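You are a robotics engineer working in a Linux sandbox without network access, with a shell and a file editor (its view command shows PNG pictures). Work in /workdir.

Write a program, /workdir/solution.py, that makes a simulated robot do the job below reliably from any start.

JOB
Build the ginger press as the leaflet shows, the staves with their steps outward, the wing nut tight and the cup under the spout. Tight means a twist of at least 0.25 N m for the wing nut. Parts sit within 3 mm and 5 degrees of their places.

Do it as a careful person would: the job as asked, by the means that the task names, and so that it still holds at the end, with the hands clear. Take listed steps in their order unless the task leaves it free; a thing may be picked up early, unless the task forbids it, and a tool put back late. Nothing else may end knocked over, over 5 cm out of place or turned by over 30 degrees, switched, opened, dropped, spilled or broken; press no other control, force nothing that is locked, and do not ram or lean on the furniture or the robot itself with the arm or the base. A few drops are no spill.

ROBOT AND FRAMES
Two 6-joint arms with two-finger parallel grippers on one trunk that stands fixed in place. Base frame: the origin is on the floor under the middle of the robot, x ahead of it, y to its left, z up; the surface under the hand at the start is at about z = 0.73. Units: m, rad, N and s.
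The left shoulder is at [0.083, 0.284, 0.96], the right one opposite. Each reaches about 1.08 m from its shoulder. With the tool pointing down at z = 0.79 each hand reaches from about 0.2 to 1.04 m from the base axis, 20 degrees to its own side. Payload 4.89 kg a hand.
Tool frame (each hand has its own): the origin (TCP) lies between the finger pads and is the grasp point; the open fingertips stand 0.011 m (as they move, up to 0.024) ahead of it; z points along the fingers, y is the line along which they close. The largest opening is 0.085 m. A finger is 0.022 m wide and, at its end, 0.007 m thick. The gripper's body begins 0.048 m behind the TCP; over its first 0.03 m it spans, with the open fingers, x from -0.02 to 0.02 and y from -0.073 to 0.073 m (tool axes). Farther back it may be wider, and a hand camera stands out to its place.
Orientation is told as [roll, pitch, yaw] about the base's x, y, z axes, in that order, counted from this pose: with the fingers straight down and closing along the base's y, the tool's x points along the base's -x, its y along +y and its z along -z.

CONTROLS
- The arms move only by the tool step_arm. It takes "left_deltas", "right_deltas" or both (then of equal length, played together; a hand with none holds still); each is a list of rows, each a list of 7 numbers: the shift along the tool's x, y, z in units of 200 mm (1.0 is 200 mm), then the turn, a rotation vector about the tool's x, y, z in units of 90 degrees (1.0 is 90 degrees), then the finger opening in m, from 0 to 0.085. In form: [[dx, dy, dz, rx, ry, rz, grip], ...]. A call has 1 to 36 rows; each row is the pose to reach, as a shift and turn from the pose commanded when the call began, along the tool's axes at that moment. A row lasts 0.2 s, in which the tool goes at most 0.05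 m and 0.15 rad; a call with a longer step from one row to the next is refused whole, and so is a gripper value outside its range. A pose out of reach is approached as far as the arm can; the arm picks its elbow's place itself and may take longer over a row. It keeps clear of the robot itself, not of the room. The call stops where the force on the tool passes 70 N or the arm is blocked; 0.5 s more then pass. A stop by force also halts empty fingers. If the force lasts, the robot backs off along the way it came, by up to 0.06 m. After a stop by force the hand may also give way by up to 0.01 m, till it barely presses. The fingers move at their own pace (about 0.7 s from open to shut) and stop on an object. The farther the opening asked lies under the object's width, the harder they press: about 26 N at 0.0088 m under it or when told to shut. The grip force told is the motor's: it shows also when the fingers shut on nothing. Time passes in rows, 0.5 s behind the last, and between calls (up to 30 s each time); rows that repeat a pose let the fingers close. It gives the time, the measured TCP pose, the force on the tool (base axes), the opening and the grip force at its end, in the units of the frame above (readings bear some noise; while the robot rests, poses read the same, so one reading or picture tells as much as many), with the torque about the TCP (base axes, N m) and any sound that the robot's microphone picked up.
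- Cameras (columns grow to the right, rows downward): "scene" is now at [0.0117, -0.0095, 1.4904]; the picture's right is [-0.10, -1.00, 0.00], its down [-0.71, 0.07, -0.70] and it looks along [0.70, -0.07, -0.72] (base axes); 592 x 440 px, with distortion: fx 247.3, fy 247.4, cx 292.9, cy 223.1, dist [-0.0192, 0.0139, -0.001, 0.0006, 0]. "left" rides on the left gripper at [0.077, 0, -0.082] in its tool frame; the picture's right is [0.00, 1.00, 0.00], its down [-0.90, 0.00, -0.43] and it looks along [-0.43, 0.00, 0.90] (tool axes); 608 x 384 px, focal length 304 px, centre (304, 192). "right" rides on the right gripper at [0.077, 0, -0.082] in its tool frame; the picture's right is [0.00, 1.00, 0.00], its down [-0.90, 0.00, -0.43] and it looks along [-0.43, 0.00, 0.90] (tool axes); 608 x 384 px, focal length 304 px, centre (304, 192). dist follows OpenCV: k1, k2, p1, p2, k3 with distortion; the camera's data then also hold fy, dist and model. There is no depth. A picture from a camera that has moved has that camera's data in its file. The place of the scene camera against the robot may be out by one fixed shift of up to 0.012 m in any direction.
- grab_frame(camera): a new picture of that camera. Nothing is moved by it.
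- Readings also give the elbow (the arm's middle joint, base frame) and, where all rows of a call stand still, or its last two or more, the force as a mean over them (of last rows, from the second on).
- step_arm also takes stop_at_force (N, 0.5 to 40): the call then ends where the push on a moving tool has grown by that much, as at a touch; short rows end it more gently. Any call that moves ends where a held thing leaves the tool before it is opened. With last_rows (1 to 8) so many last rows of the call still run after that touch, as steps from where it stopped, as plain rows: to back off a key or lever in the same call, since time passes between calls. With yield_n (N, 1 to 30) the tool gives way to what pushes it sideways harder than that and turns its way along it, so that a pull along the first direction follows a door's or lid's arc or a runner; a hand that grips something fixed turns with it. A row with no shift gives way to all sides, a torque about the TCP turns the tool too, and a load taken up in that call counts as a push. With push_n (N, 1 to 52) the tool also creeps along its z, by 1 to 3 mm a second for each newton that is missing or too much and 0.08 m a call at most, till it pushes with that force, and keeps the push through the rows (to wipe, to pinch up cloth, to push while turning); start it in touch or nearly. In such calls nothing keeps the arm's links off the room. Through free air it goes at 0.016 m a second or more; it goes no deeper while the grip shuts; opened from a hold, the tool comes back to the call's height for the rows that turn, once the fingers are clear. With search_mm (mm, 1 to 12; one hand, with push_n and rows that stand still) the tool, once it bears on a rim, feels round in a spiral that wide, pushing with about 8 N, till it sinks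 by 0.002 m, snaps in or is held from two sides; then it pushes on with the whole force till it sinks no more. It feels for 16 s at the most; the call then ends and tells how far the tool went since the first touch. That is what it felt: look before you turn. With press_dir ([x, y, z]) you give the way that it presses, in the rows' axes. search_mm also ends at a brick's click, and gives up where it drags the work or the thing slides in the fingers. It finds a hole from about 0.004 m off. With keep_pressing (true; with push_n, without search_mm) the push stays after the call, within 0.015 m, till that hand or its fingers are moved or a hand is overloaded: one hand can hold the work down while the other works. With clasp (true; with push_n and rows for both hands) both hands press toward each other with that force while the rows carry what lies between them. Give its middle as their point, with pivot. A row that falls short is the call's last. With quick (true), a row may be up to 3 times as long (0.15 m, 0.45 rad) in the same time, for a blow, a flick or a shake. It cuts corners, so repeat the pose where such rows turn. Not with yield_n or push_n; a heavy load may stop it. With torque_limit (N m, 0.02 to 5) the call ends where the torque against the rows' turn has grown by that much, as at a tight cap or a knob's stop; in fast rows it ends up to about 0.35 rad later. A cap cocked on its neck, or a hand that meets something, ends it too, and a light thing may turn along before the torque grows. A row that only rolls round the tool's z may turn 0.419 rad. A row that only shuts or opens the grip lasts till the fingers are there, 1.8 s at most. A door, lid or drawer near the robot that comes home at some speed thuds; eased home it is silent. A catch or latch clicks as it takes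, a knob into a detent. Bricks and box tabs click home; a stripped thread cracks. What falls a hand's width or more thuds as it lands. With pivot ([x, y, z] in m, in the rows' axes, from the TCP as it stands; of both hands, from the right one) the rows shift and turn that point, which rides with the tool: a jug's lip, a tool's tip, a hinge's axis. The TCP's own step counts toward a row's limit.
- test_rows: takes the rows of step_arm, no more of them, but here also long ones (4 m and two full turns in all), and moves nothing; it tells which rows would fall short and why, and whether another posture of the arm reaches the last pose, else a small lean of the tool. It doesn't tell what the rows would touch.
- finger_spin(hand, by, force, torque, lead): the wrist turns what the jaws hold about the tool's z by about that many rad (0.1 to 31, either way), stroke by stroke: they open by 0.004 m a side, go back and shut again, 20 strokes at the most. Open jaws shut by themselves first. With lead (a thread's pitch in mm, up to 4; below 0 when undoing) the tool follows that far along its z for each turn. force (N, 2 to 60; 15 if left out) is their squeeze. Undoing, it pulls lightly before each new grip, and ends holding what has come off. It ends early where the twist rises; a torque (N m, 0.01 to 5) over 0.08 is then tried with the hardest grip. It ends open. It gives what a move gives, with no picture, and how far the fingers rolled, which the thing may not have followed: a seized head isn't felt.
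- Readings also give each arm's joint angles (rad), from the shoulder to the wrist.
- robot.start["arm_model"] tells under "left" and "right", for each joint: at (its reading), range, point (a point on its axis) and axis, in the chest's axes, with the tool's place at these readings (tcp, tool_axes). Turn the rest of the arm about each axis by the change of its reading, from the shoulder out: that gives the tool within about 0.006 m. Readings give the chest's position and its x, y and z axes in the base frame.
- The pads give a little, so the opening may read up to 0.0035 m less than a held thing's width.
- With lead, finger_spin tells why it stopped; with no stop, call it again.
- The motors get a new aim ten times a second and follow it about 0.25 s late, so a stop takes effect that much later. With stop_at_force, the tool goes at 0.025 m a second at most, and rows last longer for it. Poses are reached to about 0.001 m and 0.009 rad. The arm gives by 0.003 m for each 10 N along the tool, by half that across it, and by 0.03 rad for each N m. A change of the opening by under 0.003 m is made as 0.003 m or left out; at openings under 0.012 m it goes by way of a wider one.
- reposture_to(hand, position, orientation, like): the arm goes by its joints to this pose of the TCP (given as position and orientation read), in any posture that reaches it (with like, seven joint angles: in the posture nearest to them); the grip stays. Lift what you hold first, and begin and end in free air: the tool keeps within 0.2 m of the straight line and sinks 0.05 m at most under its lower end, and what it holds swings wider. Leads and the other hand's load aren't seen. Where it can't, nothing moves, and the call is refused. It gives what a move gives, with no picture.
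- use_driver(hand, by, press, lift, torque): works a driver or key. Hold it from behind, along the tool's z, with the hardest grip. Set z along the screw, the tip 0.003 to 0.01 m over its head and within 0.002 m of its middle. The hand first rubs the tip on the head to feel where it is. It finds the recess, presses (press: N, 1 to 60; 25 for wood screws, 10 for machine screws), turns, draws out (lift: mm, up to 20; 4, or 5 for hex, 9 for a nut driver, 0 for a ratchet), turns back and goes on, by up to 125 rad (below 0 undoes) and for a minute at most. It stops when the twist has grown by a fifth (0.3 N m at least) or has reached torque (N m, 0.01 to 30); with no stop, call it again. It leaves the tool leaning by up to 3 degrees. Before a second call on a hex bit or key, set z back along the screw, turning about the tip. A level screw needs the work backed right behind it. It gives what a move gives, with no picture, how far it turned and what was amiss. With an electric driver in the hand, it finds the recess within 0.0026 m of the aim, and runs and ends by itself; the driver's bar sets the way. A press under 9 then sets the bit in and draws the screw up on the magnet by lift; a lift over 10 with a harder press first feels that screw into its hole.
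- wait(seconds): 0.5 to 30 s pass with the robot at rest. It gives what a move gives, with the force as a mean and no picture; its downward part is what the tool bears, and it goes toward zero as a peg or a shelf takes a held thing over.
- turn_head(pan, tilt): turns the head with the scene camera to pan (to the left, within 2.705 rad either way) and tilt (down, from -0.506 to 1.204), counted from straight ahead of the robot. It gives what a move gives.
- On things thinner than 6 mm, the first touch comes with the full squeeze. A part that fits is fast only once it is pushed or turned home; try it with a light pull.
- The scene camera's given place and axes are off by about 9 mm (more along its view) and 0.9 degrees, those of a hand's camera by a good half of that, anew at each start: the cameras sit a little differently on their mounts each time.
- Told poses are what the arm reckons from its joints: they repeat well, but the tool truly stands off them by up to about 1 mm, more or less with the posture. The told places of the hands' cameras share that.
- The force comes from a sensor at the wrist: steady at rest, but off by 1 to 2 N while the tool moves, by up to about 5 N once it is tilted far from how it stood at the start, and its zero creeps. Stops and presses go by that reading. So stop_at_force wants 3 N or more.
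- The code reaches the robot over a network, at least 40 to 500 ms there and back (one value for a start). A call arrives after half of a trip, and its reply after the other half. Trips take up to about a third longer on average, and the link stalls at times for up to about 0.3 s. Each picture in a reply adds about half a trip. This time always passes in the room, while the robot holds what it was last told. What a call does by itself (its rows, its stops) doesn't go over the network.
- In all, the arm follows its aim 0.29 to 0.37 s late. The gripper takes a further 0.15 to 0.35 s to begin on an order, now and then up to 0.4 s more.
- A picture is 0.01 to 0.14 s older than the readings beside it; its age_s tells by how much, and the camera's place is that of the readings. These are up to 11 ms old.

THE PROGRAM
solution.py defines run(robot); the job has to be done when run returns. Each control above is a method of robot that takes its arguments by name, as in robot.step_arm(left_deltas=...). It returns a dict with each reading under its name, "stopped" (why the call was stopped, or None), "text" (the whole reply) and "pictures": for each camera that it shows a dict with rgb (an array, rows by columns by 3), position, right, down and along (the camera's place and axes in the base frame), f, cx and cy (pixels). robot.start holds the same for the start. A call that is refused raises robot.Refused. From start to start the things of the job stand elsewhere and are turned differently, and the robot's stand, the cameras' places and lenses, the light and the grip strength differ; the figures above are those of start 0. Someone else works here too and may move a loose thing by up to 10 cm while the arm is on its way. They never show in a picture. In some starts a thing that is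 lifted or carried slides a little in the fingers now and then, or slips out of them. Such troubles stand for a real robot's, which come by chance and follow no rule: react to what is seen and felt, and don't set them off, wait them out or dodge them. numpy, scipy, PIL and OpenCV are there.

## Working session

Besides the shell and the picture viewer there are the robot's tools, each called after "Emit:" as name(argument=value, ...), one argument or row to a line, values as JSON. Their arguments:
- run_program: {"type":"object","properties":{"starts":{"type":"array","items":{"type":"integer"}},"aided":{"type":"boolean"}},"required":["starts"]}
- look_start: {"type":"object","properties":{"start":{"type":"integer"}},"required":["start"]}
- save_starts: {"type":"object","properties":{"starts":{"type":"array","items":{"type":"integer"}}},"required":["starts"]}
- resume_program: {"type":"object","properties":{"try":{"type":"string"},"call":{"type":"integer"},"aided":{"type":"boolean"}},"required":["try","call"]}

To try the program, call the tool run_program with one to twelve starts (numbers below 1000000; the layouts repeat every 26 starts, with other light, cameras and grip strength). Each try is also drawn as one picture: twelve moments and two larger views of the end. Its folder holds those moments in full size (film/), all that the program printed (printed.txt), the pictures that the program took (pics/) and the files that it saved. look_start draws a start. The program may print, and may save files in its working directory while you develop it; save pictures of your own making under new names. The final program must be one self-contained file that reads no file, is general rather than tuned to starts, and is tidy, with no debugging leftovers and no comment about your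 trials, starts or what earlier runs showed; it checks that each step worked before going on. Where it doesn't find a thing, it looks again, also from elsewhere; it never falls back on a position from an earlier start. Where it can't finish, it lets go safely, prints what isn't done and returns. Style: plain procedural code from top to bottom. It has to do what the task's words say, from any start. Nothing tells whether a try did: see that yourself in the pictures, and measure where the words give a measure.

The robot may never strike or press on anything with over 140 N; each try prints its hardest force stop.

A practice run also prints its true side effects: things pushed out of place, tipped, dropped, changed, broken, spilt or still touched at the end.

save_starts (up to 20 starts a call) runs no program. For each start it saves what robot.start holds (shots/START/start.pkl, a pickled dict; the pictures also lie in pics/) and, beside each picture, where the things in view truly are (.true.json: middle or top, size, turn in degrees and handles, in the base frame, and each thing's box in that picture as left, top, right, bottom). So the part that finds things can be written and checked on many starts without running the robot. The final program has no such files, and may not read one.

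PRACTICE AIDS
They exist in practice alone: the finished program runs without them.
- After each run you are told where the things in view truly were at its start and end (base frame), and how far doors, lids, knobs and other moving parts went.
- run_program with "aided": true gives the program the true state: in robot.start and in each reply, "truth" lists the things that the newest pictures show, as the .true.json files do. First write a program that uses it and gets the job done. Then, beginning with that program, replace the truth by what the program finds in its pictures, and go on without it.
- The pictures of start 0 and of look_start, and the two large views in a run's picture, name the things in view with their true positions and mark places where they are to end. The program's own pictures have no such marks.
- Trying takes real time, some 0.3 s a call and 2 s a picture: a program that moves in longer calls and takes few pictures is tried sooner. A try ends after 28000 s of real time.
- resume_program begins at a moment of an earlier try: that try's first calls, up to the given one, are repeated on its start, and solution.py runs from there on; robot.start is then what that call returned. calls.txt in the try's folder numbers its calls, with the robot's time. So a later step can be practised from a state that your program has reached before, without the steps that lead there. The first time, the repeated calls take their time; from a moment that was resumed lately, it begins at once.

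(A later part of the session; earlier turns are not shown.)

```bash
cd /workdir && cat src/p6_see.py
```

```text
# ---------------------------------------------------------------- finding the parts

LYING = (0.015, 0.015, 0.0003, 0.003, 0.003, 0.3)
FALLEN = (0.005, 0.005, 0.005, 0.15, 0.15, 0.15)
MAP_STEP = 0.002


def uncovered(view, things):
    """A mask of the pixels that show neither the hands nor any of the things."""
    height, width = view["rgb"].shape[:2]
    rays = rays_through(view, np.mgrid[1.5:height:4, 1.5:width:4].reshape(2, -1).T[:, ::-1])
    eye = view["camera"][:3, 3]
    free = np.isinf(first_hit(view["hands"], eye, rays, 0.003)) & np.isinf(first_hit(things, eye, rays, 0.004))
    return cv2.resize(np.float32(free).reshape(height // 4, width // 4), (width, height))


def table_map(job, view, z, things):
    """The picture as a map of the level z round the press: the grid, its log brightness and where that is to be seen."""
    xs, ys = job["press"][0, 3] + np.arange(-0.36, 0.42, MAP_STEP), np.arange(-0.8, 0.8, MAP_STEP)
    grid = np.stack(np.meshgrid(xs, ys, [z], indexing="ij"), -1)[:, :, 0]
    pixels = np.clip(project(view, grid.reshape(-1, 3)), -10, 2000).reshape(len(xs), len(ys), 2)
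    free = uncovered(view, things)
    free[[0, -1]], free[:, [0, -1]] = 0, 0
    return grid, sample(np.log(view["rgb"].mean(2) + 10), pixels), np.float32(sample(free, pixels) > 0.9)


def standing(job, *without):
    """The things that may hide a part."""
    return room(job, job["fixtures"]["table"], *without)


def find_leaflet(job, views):
    """Places the leaflet by its white lower edge; None if that doesn't show."""
    maps = [table_map(job, view, job["table z"], [job["fixtures"]["press"], job["fixtures"]["spindle"]]) for view in views]
    grid, steps, seen = maps[0][0], 0, 0
    for _, brightness, free in maps:
        free = free * np.roll(free, 3, 0) * np.roll(free, -3, 0)
        steps, seen = steps + np.clip(np.roll(brightness, -2, 0) - np.roll(brightness, 3, 0), 0, 0.25) * free, seen + free
    edge = np.float32((steps - 0.1 * seen) / (seen + 0.5))
    edge[grid[..., 0] < job["press"][0, 3] + 0.09] = 0
    best = (0.0, None)
    for yaw in np.arange(-30, 30.1, 1.0) * DEG:
        kernel = np.zeros((141, 281), np.float32)
        along = np.arange(-130, 131)
        rows, columns = np.round([70 - along * np.sin(yaw), 140 + along * np.cos(yaw)]).astype(int)
        kernel[rows, columns] = np.where(np.abs(along) * MAP_STEP < 0.21, 1, -1)
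        _, score, _, (column, row) = cv2.minMaxLoc(cv2.filter2D(edge, -1, kernel, borderType=cv2.BORDER_CONSTANT))
        best = max(best, (score, flat(*grid[row, column], yaw)), key=lambda entry: entry[0])
    return best[1] if best[0] > 6 else None


def patch_guesses(job, view, model, colour, ways, turns, things):
    """Poses for the patches of the colour that are about the model's size: for each way to lie, the turns that suit best."""
    mask = colour_mask(view, colour)
    patches = cv2.morphologyEx(np.uint8(mask * uncovered(view, things) > 0.5), cv2.MORPH_CLOSE, np.ones((3, 3)))
    _, _, stats, centres = cv2.connectedComponentsWithStats(patches)
    guesses = []
    for area, centre in zip(stats[1:, 4], centres[1:]):
        spot = on_level(view, centre, job["table z"] + model["middle"][2])[0]
        size = model["radius"] * view["f"] / ((spot - view["camera"][:3, 3]) @ view["camera"][:3, 2])
        if not (0.15 * size ** 2 < area < 5 * size ** 2 and np.all(np.abs(spot[:2] - (job["press"][0, 3], 0)) < (0.4, 0.8))):
            continue
        sight = window(view, thing(model, frame(spot - model["middle"])), things, mask)
        for number, way in enumerate(ways):
            spot = on_level(view, centre, job["table z"] + carry(way, model["middle"])[2])[0]
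            options = [thing(model, flat(spot[0], spot[1], job["table z"], yaw) @ way)
                       for yaw in np.arange(0, 360 / (turns if number == 0 else 1), 15) * DEG]
            scores = np.array([overlap(view, item, *sight)[0] for item in options])
            guesses += [options[k] for k in np.argsort(-scores)[:2] if scores[k] > 0.3]
    return guesses


def ring_guesses(job, view, name, things, rise=0.0):
    """Poses for a hoop where the picture shows a circle of its size, turned so that its ears lie on edges."""
    model, z = KINDS[name]["model"], job["table z"] + rise
    grid, brightness, free = table_map(job, view, z + model["high"][2], things)
    slope = cv2.Sobel(brightness, cv2.CV_32F, 0, 1) + 1j * cv2.Sobel(brightness, cv2.CV_32F, 1, 0)
    lines = slope ** 2 / (np.abs(slope) ** 2 + 0.2) * free
    offsets = np.mgrid[-30:31, -30:31] * MAP_STEP
    band = np.abs(np.hypot(*offsets) - model["high"][1] + 0.0023) < 0.004
    kernel = np.exp(2j * np.arctan2(offsets[1], offsets[0])) * band / band.sum()
    score = sum(cv2.filter2D(np.float32(pick(lines)), -1, np.float32(pick(kernel))) for pick in (np.real, np.imag))
    ears = model["edges"][(np.abs(model["edges"][:, 0]) > model["high"][1] + 0.003) & (model["edges"][:, 8] > 0)]
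    guesses = []
    for _ in range(3):
        _, peak, _, (column, row) = cv2.minMaxLoc(score)
        if peak < 0.2:
            break
        score[max(row - 10, 0):row + 11, max(column - 10, 0):column + 11] = 0
        poses = [flat(*grid[row, column, :2], z, yaw) for yaw in np.arange(0, 180, 3) * DEG]
        strengths = []
        for pose in poses:
            cells = (carry(pose, ears[:, :3])[:, :2] - grid[0, 0, :2]) / MAP_STEP
            found = sample(np.float32(np.dstack([lines.real, lines.imag])), cells[:, ::-1]) @ (1, 1j)
            strengths.append(np.real(found / (ears[:, 9:12] @ pose[:2, :3].T @ (1, 1j)) ** 2).mean())
        guesses.append(thing(model, poses[np.argmax(strengths)]))
    return guesses


def hoop_evidence(views, item, blockers, dark, share):
    """The share of a hoop's edges that were found, if its top is as dark or as bright as this hoop's should be."""
    angles = np.arange(40) * 9 * DEG
    top = np.c_[np.cos(angles), np.sin(angles), 0 * angles] * (item["model"]["high"][1] - 0.0023) + 0.014 * UP
    top, shades = carry(item["pose"], top), []
    for view in views:
        seen = top[in_sight(view, top, blockers)]
        if len(seen):
            shades.extend(sample(view["light"][..., 1], project(view, seen)))
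    return share if len(shades) > 12 and (np.median(shades) < 0.16) == dark else 0.0


def judge(views, name, item, blockers, spread=LYING, **options):
    """Fits a part to the pictures from a guess. Gives its pose and how sure that is, from 0 to 1."""
    colour = KINDS[name]["colour"]
    item, share = fit_pose(views, item, blockers, spread, colour, **options)
    if colour is None:
        return item["pose"], hoop_evidence(views, item, blockers, name == "wide hoop", share)
    return item["pose"], float(np.sqrt(share * evidence(views, item, blockers, colour)))


def search(job, views, name, *without):
    """All poses at which the pictures show an unknown part of this kind, the surest first."""
    sort, things, found = KINDS[name], standing(job, *without), []
    for view in views:
        if sort["colour"] is None:
            guesses = ring_guesses(job, view, name, things)
        else:
            guesses = patch_guesses(job, view, sort["model"], sort["colour"], sort["rests"], sort["turns"], things)
        for item in guesses:
            showing = [other for other in views if in_sight(other, middle_of(item)[None], things)[0] or other is view]
            item = fit_pose([view], item, things, LYING, sort["colour"], reaches=(7, 4))[0]
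            pose, sureness = judge(showing, name, item, things)
            if sureness > 0.5 and distance(thing(sort["model"], pose), things, 0.0) > -0.003:
                found.append((sureness, pose))
    kept = []
    for _, pose in sorted(found, key=lambda entry: -entry[0]):
        item = thing(sort["model"], pose)
        if distance(item, kept, 0.0) > -0.001 and all(norm(middle_of(item) - middle_of(other)) > 0.008 for other in kept):
            kept.append(item)
    return [item["pose"] for item in kept]


def rack_with(holes):
    """The model of the rack with staves in these holes, their steps along its x."""
    return body(*RACK["solids"], *[solid for hole in holes for solid in stave(pose=RACK_HOLES[hole], step=0.003)])


def beside_rack(job):
    return [item for item in standing(job) if item["model"] is not RACK and "hole" not in item]


def set_rack(job, pose):
    job["fixtures"]["rack"] = thing(RACK, pose)
    for item in job["parts"]:
        if "hole" in item:
            item.update(pose=pose @ RACK_HOLES[item["hole"]], state="loose")


def find_rack(job, views, holes):
    """The pose of the rack that has staves in these holes; None if it doesn't show."""
    model, things, found = rack_with(holes), beside_rack(job), []
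    for view in views:
        for item in patch_guesses(job, view, model, RACK_COLOUR, rests(model, (0, 0)), 2, things)[:2]:
            item = fit_pose([view], item, things, LYING, RACK_COLOUR, reaches=(24, 12, 6))[0]
            showing = [other for other in views if in_sight(other, middle_of(item)[None], things)[0] or other is view]
            found.append((evidence(showing, item, things, RACK_COLOUR), item, showing))
    if not found:
        return None
    _, item, showing = max(found, key=lambda entry: entry[0])
    item = fit_pose(showing, item, things, LYING, RACK_COLOUR)[0]
    if evidence(showing, item, things, RACK_COLOUR) < 0.7:
        return None
    fits = [fit_pose(showing, thing(model, item["pose"] @ flat(0, 0, 0, yaw)), things, LYING, reaches=(2.5, 1.5))
            for yaw in (0, np.pi)]
    return max(fits, key=lambda fit: fit[1])[0]["pose"]


def votes(view, colour, things, points):
    """For each point: 1 where the picture shows the colour and no known thing explains it, -1 where it shows another."""
    mask, eye = colour_mask(view, colour)[1::2, 1::2], view["camera"][:3, 3]
    rays = rays_through(view, np.mgrid[1:2 * mask.shape[0]:2, 1:2 * mask.shape[1]:2].reshape(2, -1).T[:, ::-1])
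    depths = np.array([first_hit([item], eye, rays, 0.0015) for item in things])
    hues, explained = view["hue"][1::2, 1::2].ravel(), np.zeros(len(rays))
    for number, item in enumerate(things):
        own = (depths.argmin(0) == number) & np.isfinite(depths[number])
        if own.any():
            usual = np.clip(2 - np.abs(hues[own] - np.median(hues[own])) / 4, 0, 1)
            explained[own] = 1 if item["model"] is LEAFLET else usual
    depth = np.minimum(np.minimum(depths.min(0), first_hit(view["hands"], eye, rays, 0.003)), 9)
    layers = np.dstack([mask * (2 - explained.reshape(mask.shape)) - 1, depth.reshape(mask.shape)])
    cells = np.floor(project(view, points) / 2).astype(int)
    inside = np.all((cells >= 0) & (cells < mask.shape[::-1]), axis=1)
    vote, depth = layers[cells[:, 1] * inside, cells[:, 0] * inside].T
    return vote * inside * ((points - eye) @ view["camera"][:3, 2] < depth)


def carved_guesses(job, views, name, things, spot):
    """Poses in which the part would fill the lumps of its colour that the pictures agree on round the spot."""
    model, step, random = KINDS[name]["model"], 0.003, np.random.default_rng(0)
    corner = np.array([spot[0] - 0.18, spot[1] - 0.18, job["table z"] + 0.001])
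    cells = np.mgrid[0:120, 0:120, 0:60]
    space = sum(votes(view, KINDS[name]["colour"], things, corner + step * cells.reshape(3, -1).T) for view in views)
    space = space.reshape(cells.shape[1:])
    lumps, count = ndimage.label(ndimage.gaussian_filter(space, 0.7) > max(1.3, 0.4 * len(views)))
    sizes, guesses = ndimage.sum(space, lumps, np.arange(1, count + 1)), []
    for lump in [k + 1 for k in np.argsort(-sizes)[:4] if sizes[k] > 60]:
        turns = Rotation.random(1500, random)
        middles = np.tile(cells[:, lumps == lump].mean(1), (1500, 1))
        for spread in (0.2, 0.12, 0.07, 0.04, 0.0):
            points = middles[:, None] + filling(name) @ turns.as_matrix().transpose(0, 2, 1) / step
            scores = ndimage.map_coordinates(space, points.reshape(-1, 3).T, order=1, cval=-2).reshape(len(middles), -1)
            best = np.repeat(np.argsort(-scores.mean(1))[:20], 30)
            turns = Rotation.from_rotvec(random.normal(0, spread, (600, 3))) * turns[best]
            middles = middles[best] + random.normal(0, 8 * spread, (600, 3))
        guesses.append(frame(corner + step * middles[0], turns[0].as_rotvec()) @ frame(-model["middle"]))
    return guesses


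def identify(job, views, item, guesses):
    """The best fit of the part, lying in any way, near one of the guessed poses: its pose and how sure that is."""
    things, fits = standing(job, item), []
    for guess in guesses:
        for swap in lookalikes(item["name"]):
            pose, sureness = judge(views, item["name"], dict(item, pose=guess @ swap), things, FALLEN)
            if abs(distance(thing(item["model"], pose), room(job, item), 0.005)) < 0.004:
                fits.append((pose, sureness))
    say("    identify", item["name"], sorted([round(fit[1], 2) for fit in fits])[::-1][:5])
    return max(fits, key=lambda fit: fit[1], default=(None, 0.0))


def search_round(job, views, item, spot):
    """Looks in pictures from several sides for a part that has fallen on or against something near the spot."""
    things = standing(job, item)
    if KINDS[item["name"]]["colour"] is None:
        guesses = [guess["pose"] for view in views for rise in (0, 0.012, 0.025)
                   for guess in ring_guesses(job, view, item["name"], things, rise)]
    else:
        guesses = carved_guesses(job, views, item["name"], things, spot)
    pose, sureness = identify(job, views, item, guesses)
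    if sureness > 0.5:
        item.update(pose=pose, state="loose")


def bare_table(job, views):
    """Spots in front of and beside the press that have nothing round them but bare table and known things."""
    seen, strange = 0, 0
    for view in views:
        grid, brightness, free = table_map(job, view, job["table z"], standing(job))
        seen, strange = seen + free, strange + free * (np.abs(brightness - np.median(brightness[free > 0])) > 0.7)
    clutter = cv2.morphologyEx(np.uint8(strange > 0.7 * seen), cv2.MORPH_OPEN, np.ones((9, 9)))
    bare = cv2.distanceTransform(1 - clutter, cv2.DIST_L2, 3) * MAP_STEP > 0.06
    bare &= (np.abs(grid[..., 0] - job["press"][0, 3] + 0.05) < 0.145) & (np.abs(grid[..., 1]) < 0.36)
    return grid[4::10, ::10][bare[4::10, ::10]]


def survey(job, hand, twist=0.0):
    """Pictures of this hand's half of the table; twist turns the viewpoints, to see it from elsewhere."""
    (x, y), side, views = job["press"][:2, 3], HANDS[hand], []
    for spot, heading, slant, roll, reach in (((x + 0.15, y), -65, 30, -45, 0.42), ((x + 0.1, 0.36 * side), 0, 15, 0, 0.4),
                                              ((x - 0.12, 0.36 * side), 0, 5, 0, 0.4), ((x - 0.15, 0.06 * side), -20, 10, 0, 0.36)):
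        pose = viewpoint(job, hand, np.array([*spot, job["table z"]]), heading * DEG * side + twist,
                         slant * DEG + abs(twist) / 3, roll * DEG * side, reach)
        if pose is not None:
            go(job, hand, pose)
            views.append(take_view(job, hand))
    return views


def parts_in(job, state):
    return [item for item in job["parts"] if item["state"] == state]


def take_stock(job, views):
    """Checks the loose parts against new pictures, and looks on the table in them for the lost ones."""
    if any("hole" in item for item in parts_in(job, "lost")):
        rack = find_rack(job, views, [item["hole"] for item in job["parts"] if "hole" in item])
        if rack is not None:
            set_rack(job, rack)
    for item in parts_in(job, "loose"):
        things, points = standing(job, item), carry(item["pose"], item["model"]["points"])
        showing = [view for view in views if "hole" not in item and in_sight(view, points, things).mean() > 0.8]
        if showing and judge(showing, item["name"], item, things)[1] < 0.35:
            item["state"] = "lost"
    for name in KINDS:
        missing = [item for item in parts_in(job, "lost") if item["name"] == name and "hole" not in item]
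        for item, pose in zip(missing, search(job, views, name) if missing else ()):
            item.update(pose=pose, state="loose")


def look_at(job, spot, turn, slant, reach):
    """A picture of the spot, from the nearer hand if it can, turned aside from its bearing; none if neither can."""
    for hand in sorted(HANDS, key=lambda side: -spot[1] * HANDS[side]):
        job["grip"][hand] = FULL_OPENING
        pose = viewpoint(job, hand, spot, bearing(hand, spot) + turn * DEG, slant * DEG, 0.0, reach)
        if pose is not None:
            go(job, hand, pose)
            return [take_view(job, hand)]
    return []


def look_round(job, item, spot):
    """Looks for a lost part round the spot, from more and more sides."""
    spot, views = np.array([*spot[:2], job["table z"] + 0.02]), []
    for turn, slant in ((0, 15), (-60, 35), (60, 35), (0, 45), (-110, 30), (110, 30)):
        if item["state"] == "lost":
            views += look_at(job, spot, turn, slant, 0.32)
            take_stock(job, views[-2:])
        if item["state"] == "lost" and "hole" not in item and len(views) >= 3:
            search_round(job, views, item, spot)


def inspect(job, item):
    """Looks closely at a part from both sides, to tell which way round it lies."""
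    views = [view for turn in (-55, 0, 55) for view in look_at(job, middle_of(item), turn, 45, 0.19)]
    pose, sureness = identify(job, views, item, [item["pose"]])
    say("  inspected", item["name"], round(sureness, 2), pose is not None and (middle_of(dict(item, pose=pose)).round(4).tolist(), pose[2, :3].round(2).tolist()))
    if sureness > 0.45:
        item["pose"] = pose


def look_for_lost(job):
    """Looks for the lost parts: first round where they were last, then over the whole table and from other sides."""
    missing = [item for item in parts_in(job, "lost") if item["pose"] is not None]
    for item in missing:
        look_round(job, item, middle_of(item))
    for twist in (0, 40 * DEG, -40 * DEG):
        for hand in HANDS:
            if parts_in(job, "lost"):
                job["grip"][hand] = FULL_OPENING
                take_stock(job, survey(job, hand, twist))
    for item in parts_in(job, "lost"):
        for aside in (0, 0.2, -0.2):
            look_round(job, item, job["press"][:3, 3] + (-0.08, aside, 0))
    if parts_in(job, "lost"):
        raise Unfinished("not found: " + ", ".join(sorted({item["name"] for item in parts_in(job, "lost")})))
    for item in missing:
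        if "hole" not in item and (item["name"] == "stave" or tilt_of(item["pose"]) > 0.1):
            inspect(job, item)


def get_bearings(job):
    """Finds the press, calibrates both hand cameras on it and finds the leaflet, the rack and all parts."""
    find_press(job)
    ahead = flat(job["press"][0, 3], 0, job["table z"])
    job["fixtures"].update(unexplored=thing(body(box(-0.4, 0.4, -0.8, 0.8, 0, 0.09, step=1)), ahead),
                           leaflet=thing(body(box(0.18, 0.4, -0.8, 0.8, 0, 0.3, step=1)), ahead))
    views = []
    for hand in HANDS:
        calibrate(job, hand, first=not views)
        views += survey(job, hand)
    del job["fixtures"]["unexplored"]
    leaflet = find_leaflet(job, views)
    if leaflet is not None:
        job["fixtures"]["leaflet"] = thing(LEAFLET, leaflet)
    take_stock(job, views)
    look_for_lost(job)
    job["bare spots"] = bare_table(job, views)
```

```bash
cd /workdir && cat src/p7_plan.py src/p8a_handle.py
```

```text
# ---------------------------------------------------------------- planning

HOVER = 0.05
LEAST_CLEARANCE, AMPLE_CLEARANCE = 0.0012, 0.006


def variants(name, pose):
    """All poses in which the part looks as it does at this one."""
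    turns = KINDS[name]["turns"]
    return np.array([pose @ flat(0, 0, 0, 2 * np.pi * k / turns) for k in range(turns)])


def seat(name, pose, way, entry=0.0, drops=(0.0015,), on_press=True):
    """A place for a part.

    way: offsets from it that lead there, the first in free air. entry: the height over it at which the part
    enters a narrow opening. drops: heights over it from which the part may be let go.
    """
    return dict(name=name, poses=variants(name, pose), way=[np.array(offset, float) for offset in way], entry=entry,
                drops=drops, on_press=on_press)


def press_seats(press):
    """The parts' places, in the leaflet's order."""
    def stacked(name, z):
        return seat(name, press @ flat(0, 0, z, 90 * DEG), [UP * (SPINDLE_TOP - z + 0.008)], SPINDLE_TOP - z, (0.0015, 0.006))

    seats = [stacked("puck", 0.0), stacked("puck", 0.02)]
    seats += [seat("stave", press @ slot_pose(number) @ flat(0, 0, -SLOT_DEPTH), [UP * 0.088], SLOT_DEPTH, (0.0015, 0.006, 0.0085, 0.0105))
              for number in (9, 0, 8, 1, 2, 7, 3, 6, 4, 5)]
    seats += [seat("wide hoop", press @ flat(0, 0, 0, 90 * DEG), [UP * 0.122, UP * 0.074], 0.044, (0.002, 0.005)),
              seat("narrow hoop", press @ flat(0, 0, 0.044, 90 * DEG), [UP * 0.078, UP * 0.03], 0.02)]
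    seats += [stacked("plate", 0.04), stacked("block", 0.068), stacked("washer", 0.0843)]
    nut = seat("wing nut", press @ flat(0, 0, NUT_START), [UP * 0.012], SPINDLE_TOP - NUT_START, (-0.001,))
    seats += [dict(nut, poses=np.array([press @ flat(0, 0, NUT_START, yaw) for yaw in np.arange(0, 360, 15) * DEG]))]
    out = -0.05 * press[:3, 1]
    return seats + [seat("cup", press @ frame(CUP_REST), [out + UP * 0.05, out + UP * 0.007, UP * 0.007])]


@lru_cache(maxsize=None)
def holds(name):
    """All ways to hold a part: the tool's poses in the part's frame, the widths between the pads and the costs."""
    rows = []
    for point, axis, width, cost in KINDS[name]["grips"]:
        for sign in (1,) if KINDS[name]["turns"] == ROUND else (1, -1):
            closing, ahead = sign * np.array(axis, float), np.array([0, 1.0, 0]) if axis[2] else -UP
            square = frame(point)
            square[:3, :3] = np.c_[np.cross(closing, ahead), closing, ahead]
            for angle in np.arange(0, 360, 15) * DEG:
                for aside in (0, 0.006, -0.006):
                    grasp = square @ frame(turn=(0, angle, 0)) @ frame((aside, 0, 0.004 - fingertip(width)))
                    behind_fingers = carry(inverse(grasp), KINDS[name]["model"]["middle"])[0] < -0.045
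                    rows.append((grasp, width, cost + 100 * abs(aside) + 1.0 * behind_fingers))
    return [np.array(column) for column in zip(*rows)]


def awkwardness(job, hand, tools, widths, way):
    """The cost of each tool pose for this hand; infinite where it, or the way to it, is out of the question."""
    arms = [posture(hand, tools + frame(offset) - np.eye(4)) for offset in (np.zeros(3), way)]
    spare, roll = np.minimum(*(arm["spare"] for arm in arms)), np.maximum(*(np.abs(arm["roll"]) for arm in arms))
    rise = tools[..., 2, :]
    lean = np.arccos(np.clip(-rise[..., 2], -1, 1))
    lowest = rise[..., 3] + fingertip(widths) * rise[..., 2] - 0.011 * np.abs(rise[..., 0]) - widths / 2 * np.abs(rise[..., 1])
    possible = ((spare > 0.007) & (spare < 0.5) & (roll < ROLL_LIMIT - 0.15) & (lean < 62 * DEG)
                & (np.abs(rise[..., 1]) < 0.2) & (lowest > job["table z"] + LEAST_CLEARANCE))
    return np.where(possible, (lean / (40 * DEG)) ** 2 + 25 * np.maximum(0.035 - spare, 0) + 0.1 * roll, np.inf)


def sweep(tool, opening, offsets, things, least, limit=AMPLE_CLEARANCE):
    """How near the hand comes to the things along these offsets from a pose; it stops looking once under least."""
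    for first, last in zip(offsets, offsets[1:] + offsets[-1:]):
        for offset in np.linspace(first, last, int(norm(last - first) / 0.015) + 1, endpoint=False):
            limit = distance(hand_at(shifted(tool, offset), opening), things, limit)
            if limit < least:
                return limit
    return limit


def tightness(clearance):
    return 0.003 / clearance - 0.003 / AMPLE_CLEARANCE if clearance >= LEAST_CLEARANCE else np.inf


def openings(width):
    """Openings that let a part of this width in or out, each with its cost."""
    return [(float(np.clip(width + more, 0.0125, FULL_OPENING)), cost) for more, cost in ((0.018, 0), (0.011, 0.15), (0.006, 0.4))]


def check_take(job, hand, item, tool, width):
    """The cost for the nearness of other things when the part is taken at this tool pose, and the opening to come with."""
    things, way, best = room(job, item), [np.zeros(3), UP * HOVER], (np.inf, None)
    closed = sweep(tool, width, way[:1], things, LEAST_CLEARANCE)
    if closed < LEAST_CLEARANCE or sweep(tool, width + 0.004, way[:1], [item], 0.001, 0.001) < 0.001:
        return best
    for opening, cost in openings(width)[:2] if arm_is_clear(hand, tool, things) else ():
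        if cost + tightness(closed) < best[0] and sweep(tool, opening, way, [item], 0.002, 0.002) >= 0.002:
            best = min(best, (cost + tightness(sweep(tool, opening, way, things, LEAST_CLEARANCE, closed)), opening),
                       key=lambda entry: entry[0])
    return best


def check_put(job, hand, item, place, goal, tool, width):
    """The cost for the nearness of other things when the part is put at goal; the height and the opening to let go with."""
    things, best = room(job, item), (np.inf, None)
    for drop in place["drops"]:
        way = [UP * drop] + place["way"][::-1]
        closed = sweep(tool, width, way[:1], things, LEAST_CLEARANCE)
        for opening, cost in openings(width):
            cost += 40 * drop
            if cost + tightness(closed) < best[0]:
                cost += tightness(sweep(tool, opening, way, things, LEAST_CLEARANCE, closed))
                if cost < best[0] and sweep(tool, opening, way, [thing(item["model"], goal)], 0.001, 0.001) >= 0.001:
                    best = (cost, (drop, opening))
    return best if best[1] and arm_is_clear(hand, tool, things) else (np.inf, None)


def cheapest(costs, tables, check, patience=2500):
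    """The cheapest column with one row from each table. An entry's cost grows by what check tells, once it is looked at.

    Gives the total, the column and each table's row with check's details; None if nothing is possible.
    """
    details, totals = {}, costs + sum(table.min(0) for table in tables)
    for _ in range(patience):
        column = int(totals.argmin())
        if np.isinf(totals[column]):
            break
        entries = [(number, int(table[:, column].argmin()), column) for number, table in enumerate(tables)]
        unchecked = [entry for entry in entries if entry not in details]
        if not unchecked:
            return totals[column], column, [(entry[1], details[entry]) for entry in entries]
        number, row, _ = unchecked[0]
        more, details[number, row, column] = check(number, row, column)
        tables[number][row, column] += more
        totals[column] = costs[column] + sum(table[:, column].min() for table in tables)
    return None


def plan(job, item, places, hand=None):
    """The best way for one hand to bring the part to one of the places; None if there is none.

    With a hand given, it is the way for the part as that hand holds it now.
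    """
    if hand is None:
        grasps, widths, costs = holds(item["name"])
        hands = list(HANDS)
    else:
        grasps, widths, costs = inverse(item["in hand"])[None], np.array([item["width"]]), np.zeros(1)
        hands = [hand]
    goals = [(place, pose) for place in places for pose in place["poses"]]
    starts = variants(item["name"], item["pose"])
    tools = [np.array([pose for _, pose in goals])[:, None] @ grasps] + ([starts[:, None] @ grasps] if hand is None else [])
    tables = [np.hstack([awkwardness(job, side, poses, widths, way) for side in hands])
              for poses, way in zip(tools, (places[0]["way"][0], UP * HOVER))]
    tables[0] += np.array([[place.get("cost", 0.0)] for place, _ in goals])

    def check(table, row, column):
        side, hold = hands[column // len(grasps)], column % len(grasps)
        if table == 0:
            return check_put(job, side, item, *goals[row], tools[0][row, hold], widths[hold])
        return check_take(job, side, item, tools[1][row, hold], widths[hold])

    found = cheapest(np.tile(costs, len(hands)), tables, check)
    if found is None:
        return None
    cost, column, ((row, (drop, release)), *taking) = found
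    hold = column % len(grasps)
    step = dict(cost=cost, hand=hands[column // len(grasps)], place=goals[row][0], goal=goals[row][1], drop=drop, release=release)
    for row, opening in taking:
        step.update(start=starts[row], grasp=grasps[hold], width=widths[hold], opening=opening)
    return step


def handy_spots(job, item):
    """A few spots near both hands where the table is bare and there is room round the part, the handiest first."""
    spots = job["bare spots"]
    points = np.vstack([carry(other["pose"], other["model"]["points"][::5]) for other in standing(job)])
    free = np.array([np.hypot(*(points - spot)[:, :2].T).min() for spot in spots]) - item["model"]["radius"]
    far = np.max([np.linalg.norm(spots - shoulder(hand), axis=1) for hand in HANDS], axis=0)
    costs = 5 * np.maximum(far - 0.85, 0) + 25 * np.maximum(0.05 - free, 0)
    chosen = []
    for k in np.argsort(costs):
        if free[k] > 0.015 and len(chosen) < 6 and all(norm(spots[k] - spot) > 0.07 for spot, _ in chosen):
            chosen.append((spots[k], costs[k]))
    return chosen


def table_seats(job, item, rest):
    """Places on the table for the part to lie in this way."""
    turns = KINDS[item["name"]]["turns"] if rest[2, 2] > 0.99 else 1
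    return [dict(seat(item["name"], flat(*spot, yaw) @ rest, [UP * 0.04], on_press=False), cost=cost)
            for spot, cost in handy_spots(job, item) for yaw in np.arange(0, 360 / turns, 30) * DEG]


def set_down(job, item, hand=None):
    """A plan that puts the part on the table, as nearly upright as can be; None if there is none."""
    for rest in sorted(KINDS[item["name"]]["rests"], key=tilt_of):
        places = table_seats(job, item, rest)
        step = plan(job, item, places, hand) if places else None
        if step is not None:
            return step
    return None


# ---------------------------------------------------------------- taking and putting

SQUEEZE = {"puck": 0.007, "cup": 0.005}
IN_HAND = (0.003, 0.0007, 0.003, 0.02, 0.1, 0.02)
SLIDES = [frame((x, 0, z), (0, turn * DEG, 0)) for turn in (0, 12, -12)
          for x, z in ((0, 0), (0, 0.005), (0, -0.005), (0.005, 0), (-0.005, 0), (0, 0.01))]
SEATED = (0.002, 0.002, 0.003, 0.03, 0.03, 0.05)
FEELERS = [np.zeros(3)] + [radius * np.array([np.cos(angle), np.sin(angle), 0])
                           for radius, count in ((0.0012, 4), (0.0024, 6)) for angle in np.arange(count) * 2 * np.pi / count]


def settle(job, hand, goal, point):
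    """Moves to goal and trims the aim until this point of the tool truly stands where it should."""
    aim = goal
    for _ in range(3):
        stopped = move(job, hand, aim, stride=0.012, swing=0.06)
        if stopped:
            raise Setback(stopped)
        miss = carry(goal, point) - carry(job["tool"][hand], point)
        if np.abs(miss[:2]).max() < 0.0006:
            break
        aim = shifted(aim, 0.8 * miss)
    return aim


def take(job, item, step):
    """Picks the part up, after a last look at it from just above."""
    hand, own_turn = step["hand"], inverse(item["pose"]) @ step["start"]
    job["grip"][hand] = step["opening"]
    go(job, hand, shifted(step["start"] @ step["grasp"], UP * HOVER))
    pose, sureness = judge([take_view(job, hand)], item["name"], item, standing(job, item))
    moved = difference(pose, item["pose"])
    say("  seen", item["name"], round(sureness, 2), (moved[:3] * 1000).round(1), (moved[3:] / DEG).round(1))
    if sureness < 0.4:
        item.update(state="lost", misses=item.get("misses", 0) + 1)
        if item["misses"] > 1:
            item.pop("hole", None)
        raise Setback("the %s isn't where it was" % item["name"])
    item["pose"] = pose
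    if norm(moved[:3]) > 0.004:
        raise Setback("the %s has shifted" % item["name"])
    tool = pose @ own_turn @ step["grasp"]
    job["way out"][hand] = [shifted(tool, UP * HOVER)]
    aim = settle(job, hand, shifted(tool, UP * 0.025), np.zeros(3))
    stopped = move(job, hand, shifted(aim, -UP * 0.025), stride=0.004, stop_at_force=7)
    if stopped and job["tool"][hand][2, 3] > tool[2, 3] + 0.002:
        raise Setback("the fingers met something over the %s" % item["name"])
    width = set_grip(job, hand, step["width"] - SQUEEZE.get(item["name"], 0.012))
    say("  grip", round(step["width"] * 1000, 1), round(width * 1000, 1), job["reply"][hand + "_gripper_force"], job["reply"][hand + "_ft_force"], (difference(job["tool"][hand], tool)[:3] * 1000).round(1))
    if not -0.0045 < width - step["width"] < 0.0025:
        set_grip(job, hand, step["opening"])
        raise Setback("the fingers didn't close on the %s as they should" % item["name"])
    item.pop("hole", None)
    item.update({"state": "held", "in hand": inverse(step["grasp"]), "width": step["width"], "pose": pose @ own_turn})
    job["load"][hand] = item
    back_out(job, hand)


def post_observer(job, hand, target, tools):
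    """Brings the other hand's camera to where it sees the target from another side than this hand's does at tools[0]."""
    other, opening = OTHER[hand], job["width"][hand] + 0.02
    own_view = unit(carry(tools[0], CAMERA_AT) - target)
    job["grip"][other] = FULL_OPENING

    def suits(pose):
        eye = carry(pose, CAMERA_AT)
        return (norm(target - eye) < 0.34 and unit(target - eye) @ pose[:3, :3] @ CAMERA_ALONG > 0.96
                and abs(unit(eye - target) @ own_view) < 0.8 and unit(eye - target)[2] < 0.8
                and np.isinf(first_hit([hand_at(tools[0], job["width"][hand])], eye, (target - eye)[None], 0.004)[0])
                and all(arms_are_apart(other, pose, FULL_OPENING, tool, min(opening, FULL_OPENING)) for tool in tools))

    if suits(job["aim"][other]) and job["width"][other] > 0.08:
        return
    pose = viewpoint(job, other, target, bearing(other, target) - 22 * DEG * HANDS[other], 55 * DEG, 0.0, 0.23, suits)
    if pose is None or find_route(job, other, pose) is None:
        say("  no observer")
        pose = parked(other)
    go(job, other, pose, may_clear=False)


def anchored(job, view, things):
    """The view with its camera shifted a little, so that the disc and the spindle show where they stand."""
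    press, shift = job["press"], np.zeros(3)
    covers = [item for item in things if "name" in item]
    open_rims = np.ones(len(DISC_EDGES), bool)
    for item in covers:
        open_rims &= gap(item["model"]["solids"], carry(inverse(item["pose"]) @ press, DISC_EDGES[:, :3])) > 0.002
    for reach in (3, 2):
        moved = dict(view, camera=shifted(view["camera"], shift))
        *disc, weights = match_disc(moved, press, reach, covers + [job["fixtures"]["spindle"]])
        points, targets, normals, weights = (np.concatenate(pair) for pair in zip(
            (*disc, weights * open_rims), match_edges(moved, job["fixtures"]["spindle"], reach, covers)))
        shift = solve(lambda x: dot(project(view, carry(press, points) - x) - targets, normals), weights, [0.0007] * 3, shift, 0.5)
    say("    anchor", view["hand"], (shift * 1000).round(1), round(weights.sum()))
    return dict(view, camera=shifted(view["camera"], shift))


def views_of(job, item, hands, on_press):
    """New pictures from those of the hands that have the part in view."""
    views = []
    for hand in hands:
        tool = job["tool"][hand]
        if unit(middle_of(item) - carry(tool, CAMERA_AT)) @ tool[:3, :3] @ CAMERA_ALONG > 0.75:
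            view = take_view(job, hand)
            views.append(anchored(job, view, standing(job, item) + [item]) if on_press else view)
    return views


def measure_load(job, hand, on_press):
    """Finds out from pictures how the part lies in the hand; where it doesn't show as held, it may have slid."""
    item, tool = job["load"][hand], job["tool"][hand]
    item["pose"] = tool @ item["in hand"]
    views = views_of(job, item, HANDS if on_press else [hand], on_press)
    pads, fits = tool @ frame((0, 0, fingertip(item["width"]) - 0.007)), []
    for slide in SLIDES:
        guess = dict(item, pose=pads @ slide @ inverse(pads) @ item["pose"])
        fits.append(judge(views, item["name"], guess, standing(job), IN_HAND, axes=pads @ slide))
        if fits[0][1] > 0.6:
            break
    pose, sureness = max(fits, key=lambda fit: fit[1] + 0.03 * (fit is fits[0]))
    change = difference(inverse(pads) @ pose @ inverse(item["pose"]) @ pads, np.eye(4))
    say("  in hand", len(views), round(fits[0][1], 2), round(sureness, 2), (change[:3] * 1000).round(1), (change[3:] / DEG).round(1), "foot", (difference(pose, item["pose"])[:3] * 1000).round(1), "w", round(job["width"][hand] * 1000, 1))
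    if sureness < 0.35:
        raise Setback("the %s wasn't made out in the hand" % item["name"])
    item.update({"pose": pose, "in hand": inverse(tool) @ pose})


def line_up(job, step, offset):
    """Holds the part at this offset from its goal, going by pictures of it."""
    hand, item = step["hand"], job["load"][step["hand"]]
    for _ in range(4):
        measure_load(job, hand, step["place"]["on_press"])
        miss = difference(shifted(step["goal"], offset), item["pose"])
        small = norm(miss[:3]) < 0.003 and norm(miss[3:]) < 2.5 * DEG
        if not small:
            tool = tool_for(job, step, np.zeros(3))
            details = check_put(job, hand, item, step["place"], step["goal"], tool, item["width"])[1]
            if details is None or not reachable(hand, np.array([tool, tool_for(job, step, offset)])).all():
                raise Setback("the %s has slid too far in the hand" % item["name"])
            step["drop"], step["release"] = details
        move(job, hand, tool_for(job, step, offset), stride=0.01, swing=0.05)
        if small:
            return
    raise Setback("the %s doesn't keep still in the hand" % item["name"])


def tool_for(job, step, offset):
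    return shifted(step["goal"], offset) @ inverse(job["load"][step["hand"]]["in hand"])


def height_over_goal(job, step):
    return (job["tool"][step["hand"]] @ job["load"][step["hand"]]["in hand"])[2, 3] - step["goal"][2, 3]


def insert(job, step):
    """Lowers the part into its place; where it bears on the rim of the opening, it tries a little to each side."""
    hand, entry, drop = step["hand"], step["place"]["entry"], step["drop"]
    foot = job["load"][hand]["in hand"][:3, 3]
    if height_over_goal(job, step) > entry + 0.012:
        stopped = move(job, hand, tool_for(job, step, UP * (entry + 0.007)), stride=0.005, stop_at_force=5)
        if stopped:
            raise Setback("the %s met something on its way down" % step["place"]["name"])
    for feeler in FEELERS if entry else ():
        aim = settle(job, hand, tool_for(job, step, UP * (entry + 0.003) + feeler), foot)
        depth = entry + 0.003 - max(drop, entry - 0.006)
        stopped = move(job, hand, shifted(aim, -UP * depth), stride=0.0015, stop_at_force=4)
        say("  entry", (feeler * 1000).round(1), "off", ((carry(job["tool"][hand], foot) - step["goal"][:3, 3]) * 1000).round(1), bool(stopped), job["reply"][hand + "_ft_force"])
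        if not stopped or height_over_goal(job, step) < entry - min(0.003, entry / 2):
            break
        move(job, hand, aim)
    else:
        if entry:
            raise Setback("the %s doesn't go into its place" % step["place"]["name"])
    rest = height_over_goal(job, step) - drop
    if rest > 0.001:
        stopped = move(job, hand, shifted(job["aim"][hand], -UP * rest), stride=0.004, stop_at_force=6)
        say("  down", round(height_over_goal(job, step) * 1000, 1), bool(stopped), job["reply"][hand + "_ft_force"])
        if stopped and height_over_goal(job, step) > max(step["place"]["drops"]) + 0.003:
            raise Setback("the %s sticks on its way down" % step["place"]["name"])


def put(job, step):
    """Puts the held part in its place, lets go and draws back."""
    hand, place, item = step["hand"], step["place"], job["load"][step["hand"]]
    way = place["way"]
    go(job, hand, tool_for(job, step, way[0]))
    if place["on_press"]:
        post_observer(job, hand, step["goal"][:3, 3] + way[0], [tool_for(job, step, offset) for offset in way + [np.zeros(3)]])
    for offset in way:
        if offset is not way[0] and move(job, hand, tool_for(job, step, offset), stride=0.005, stop_at_force=5):
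            raise Setback("the %s met something on its way" % item["name"])
        line_up(job, step, offset)
        job["way out"][hand].append(job["aim"][hand])
    insert(job, step)
    job["load"][hand] = None
    item.update({"pose": step["goal"], "state": "placed" if place["on_press"] else "loose", "put by": hand})
    set_grip(job, hand, step["release"])
    back_out(job, hand)


def check_seat(job, item, hand):
    """Makes sure by pictures, if need be from other sides, that the part sits in the place where it was put."""
    views, things, middle = views_of(job, item, HANDS, True), standing(job, item), middle_of(item)
    for turn in (None, 0, 45 * DEG, -45 * DEG):
        if turn is not None:
            side = viewpoint(job, hand, middle, bearing(hand, middle) + turn, 55 * DEG, 0.0, 0.22)
            if side is None:
                continue
            go(job, hand, side)
            views = views[-1:] + views_of(job, item, [hand], True)
        fits = [judge(views, item["name"], dict(item, pose=shifted(item["pose"], UP * rise)), things, SEATED)
                for rise in (0, 0.005, 0.01)]
        pose, sureness = max(fits, key=lambda fit: fit[1] + 0.03 * (fit is fits[0]))
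        miss = middle_of(dict(item, pose=pose)) - middle
        say("  seated", len(views), [round(f[1], 2) for f in fits], (miss * 1000).round(1), (difference(pose, item["pose"])[3:] / DEG).round(1))
        if sureness > 0.45 and norm(miss[:2]) < 0.004 and miss[2] < 0.003 and tilt_of(pose) < 5 * DEG:
            item["state"] = "fitted"
            return
    say("NOT SEATED")
    item["state"] = "fitted"
```

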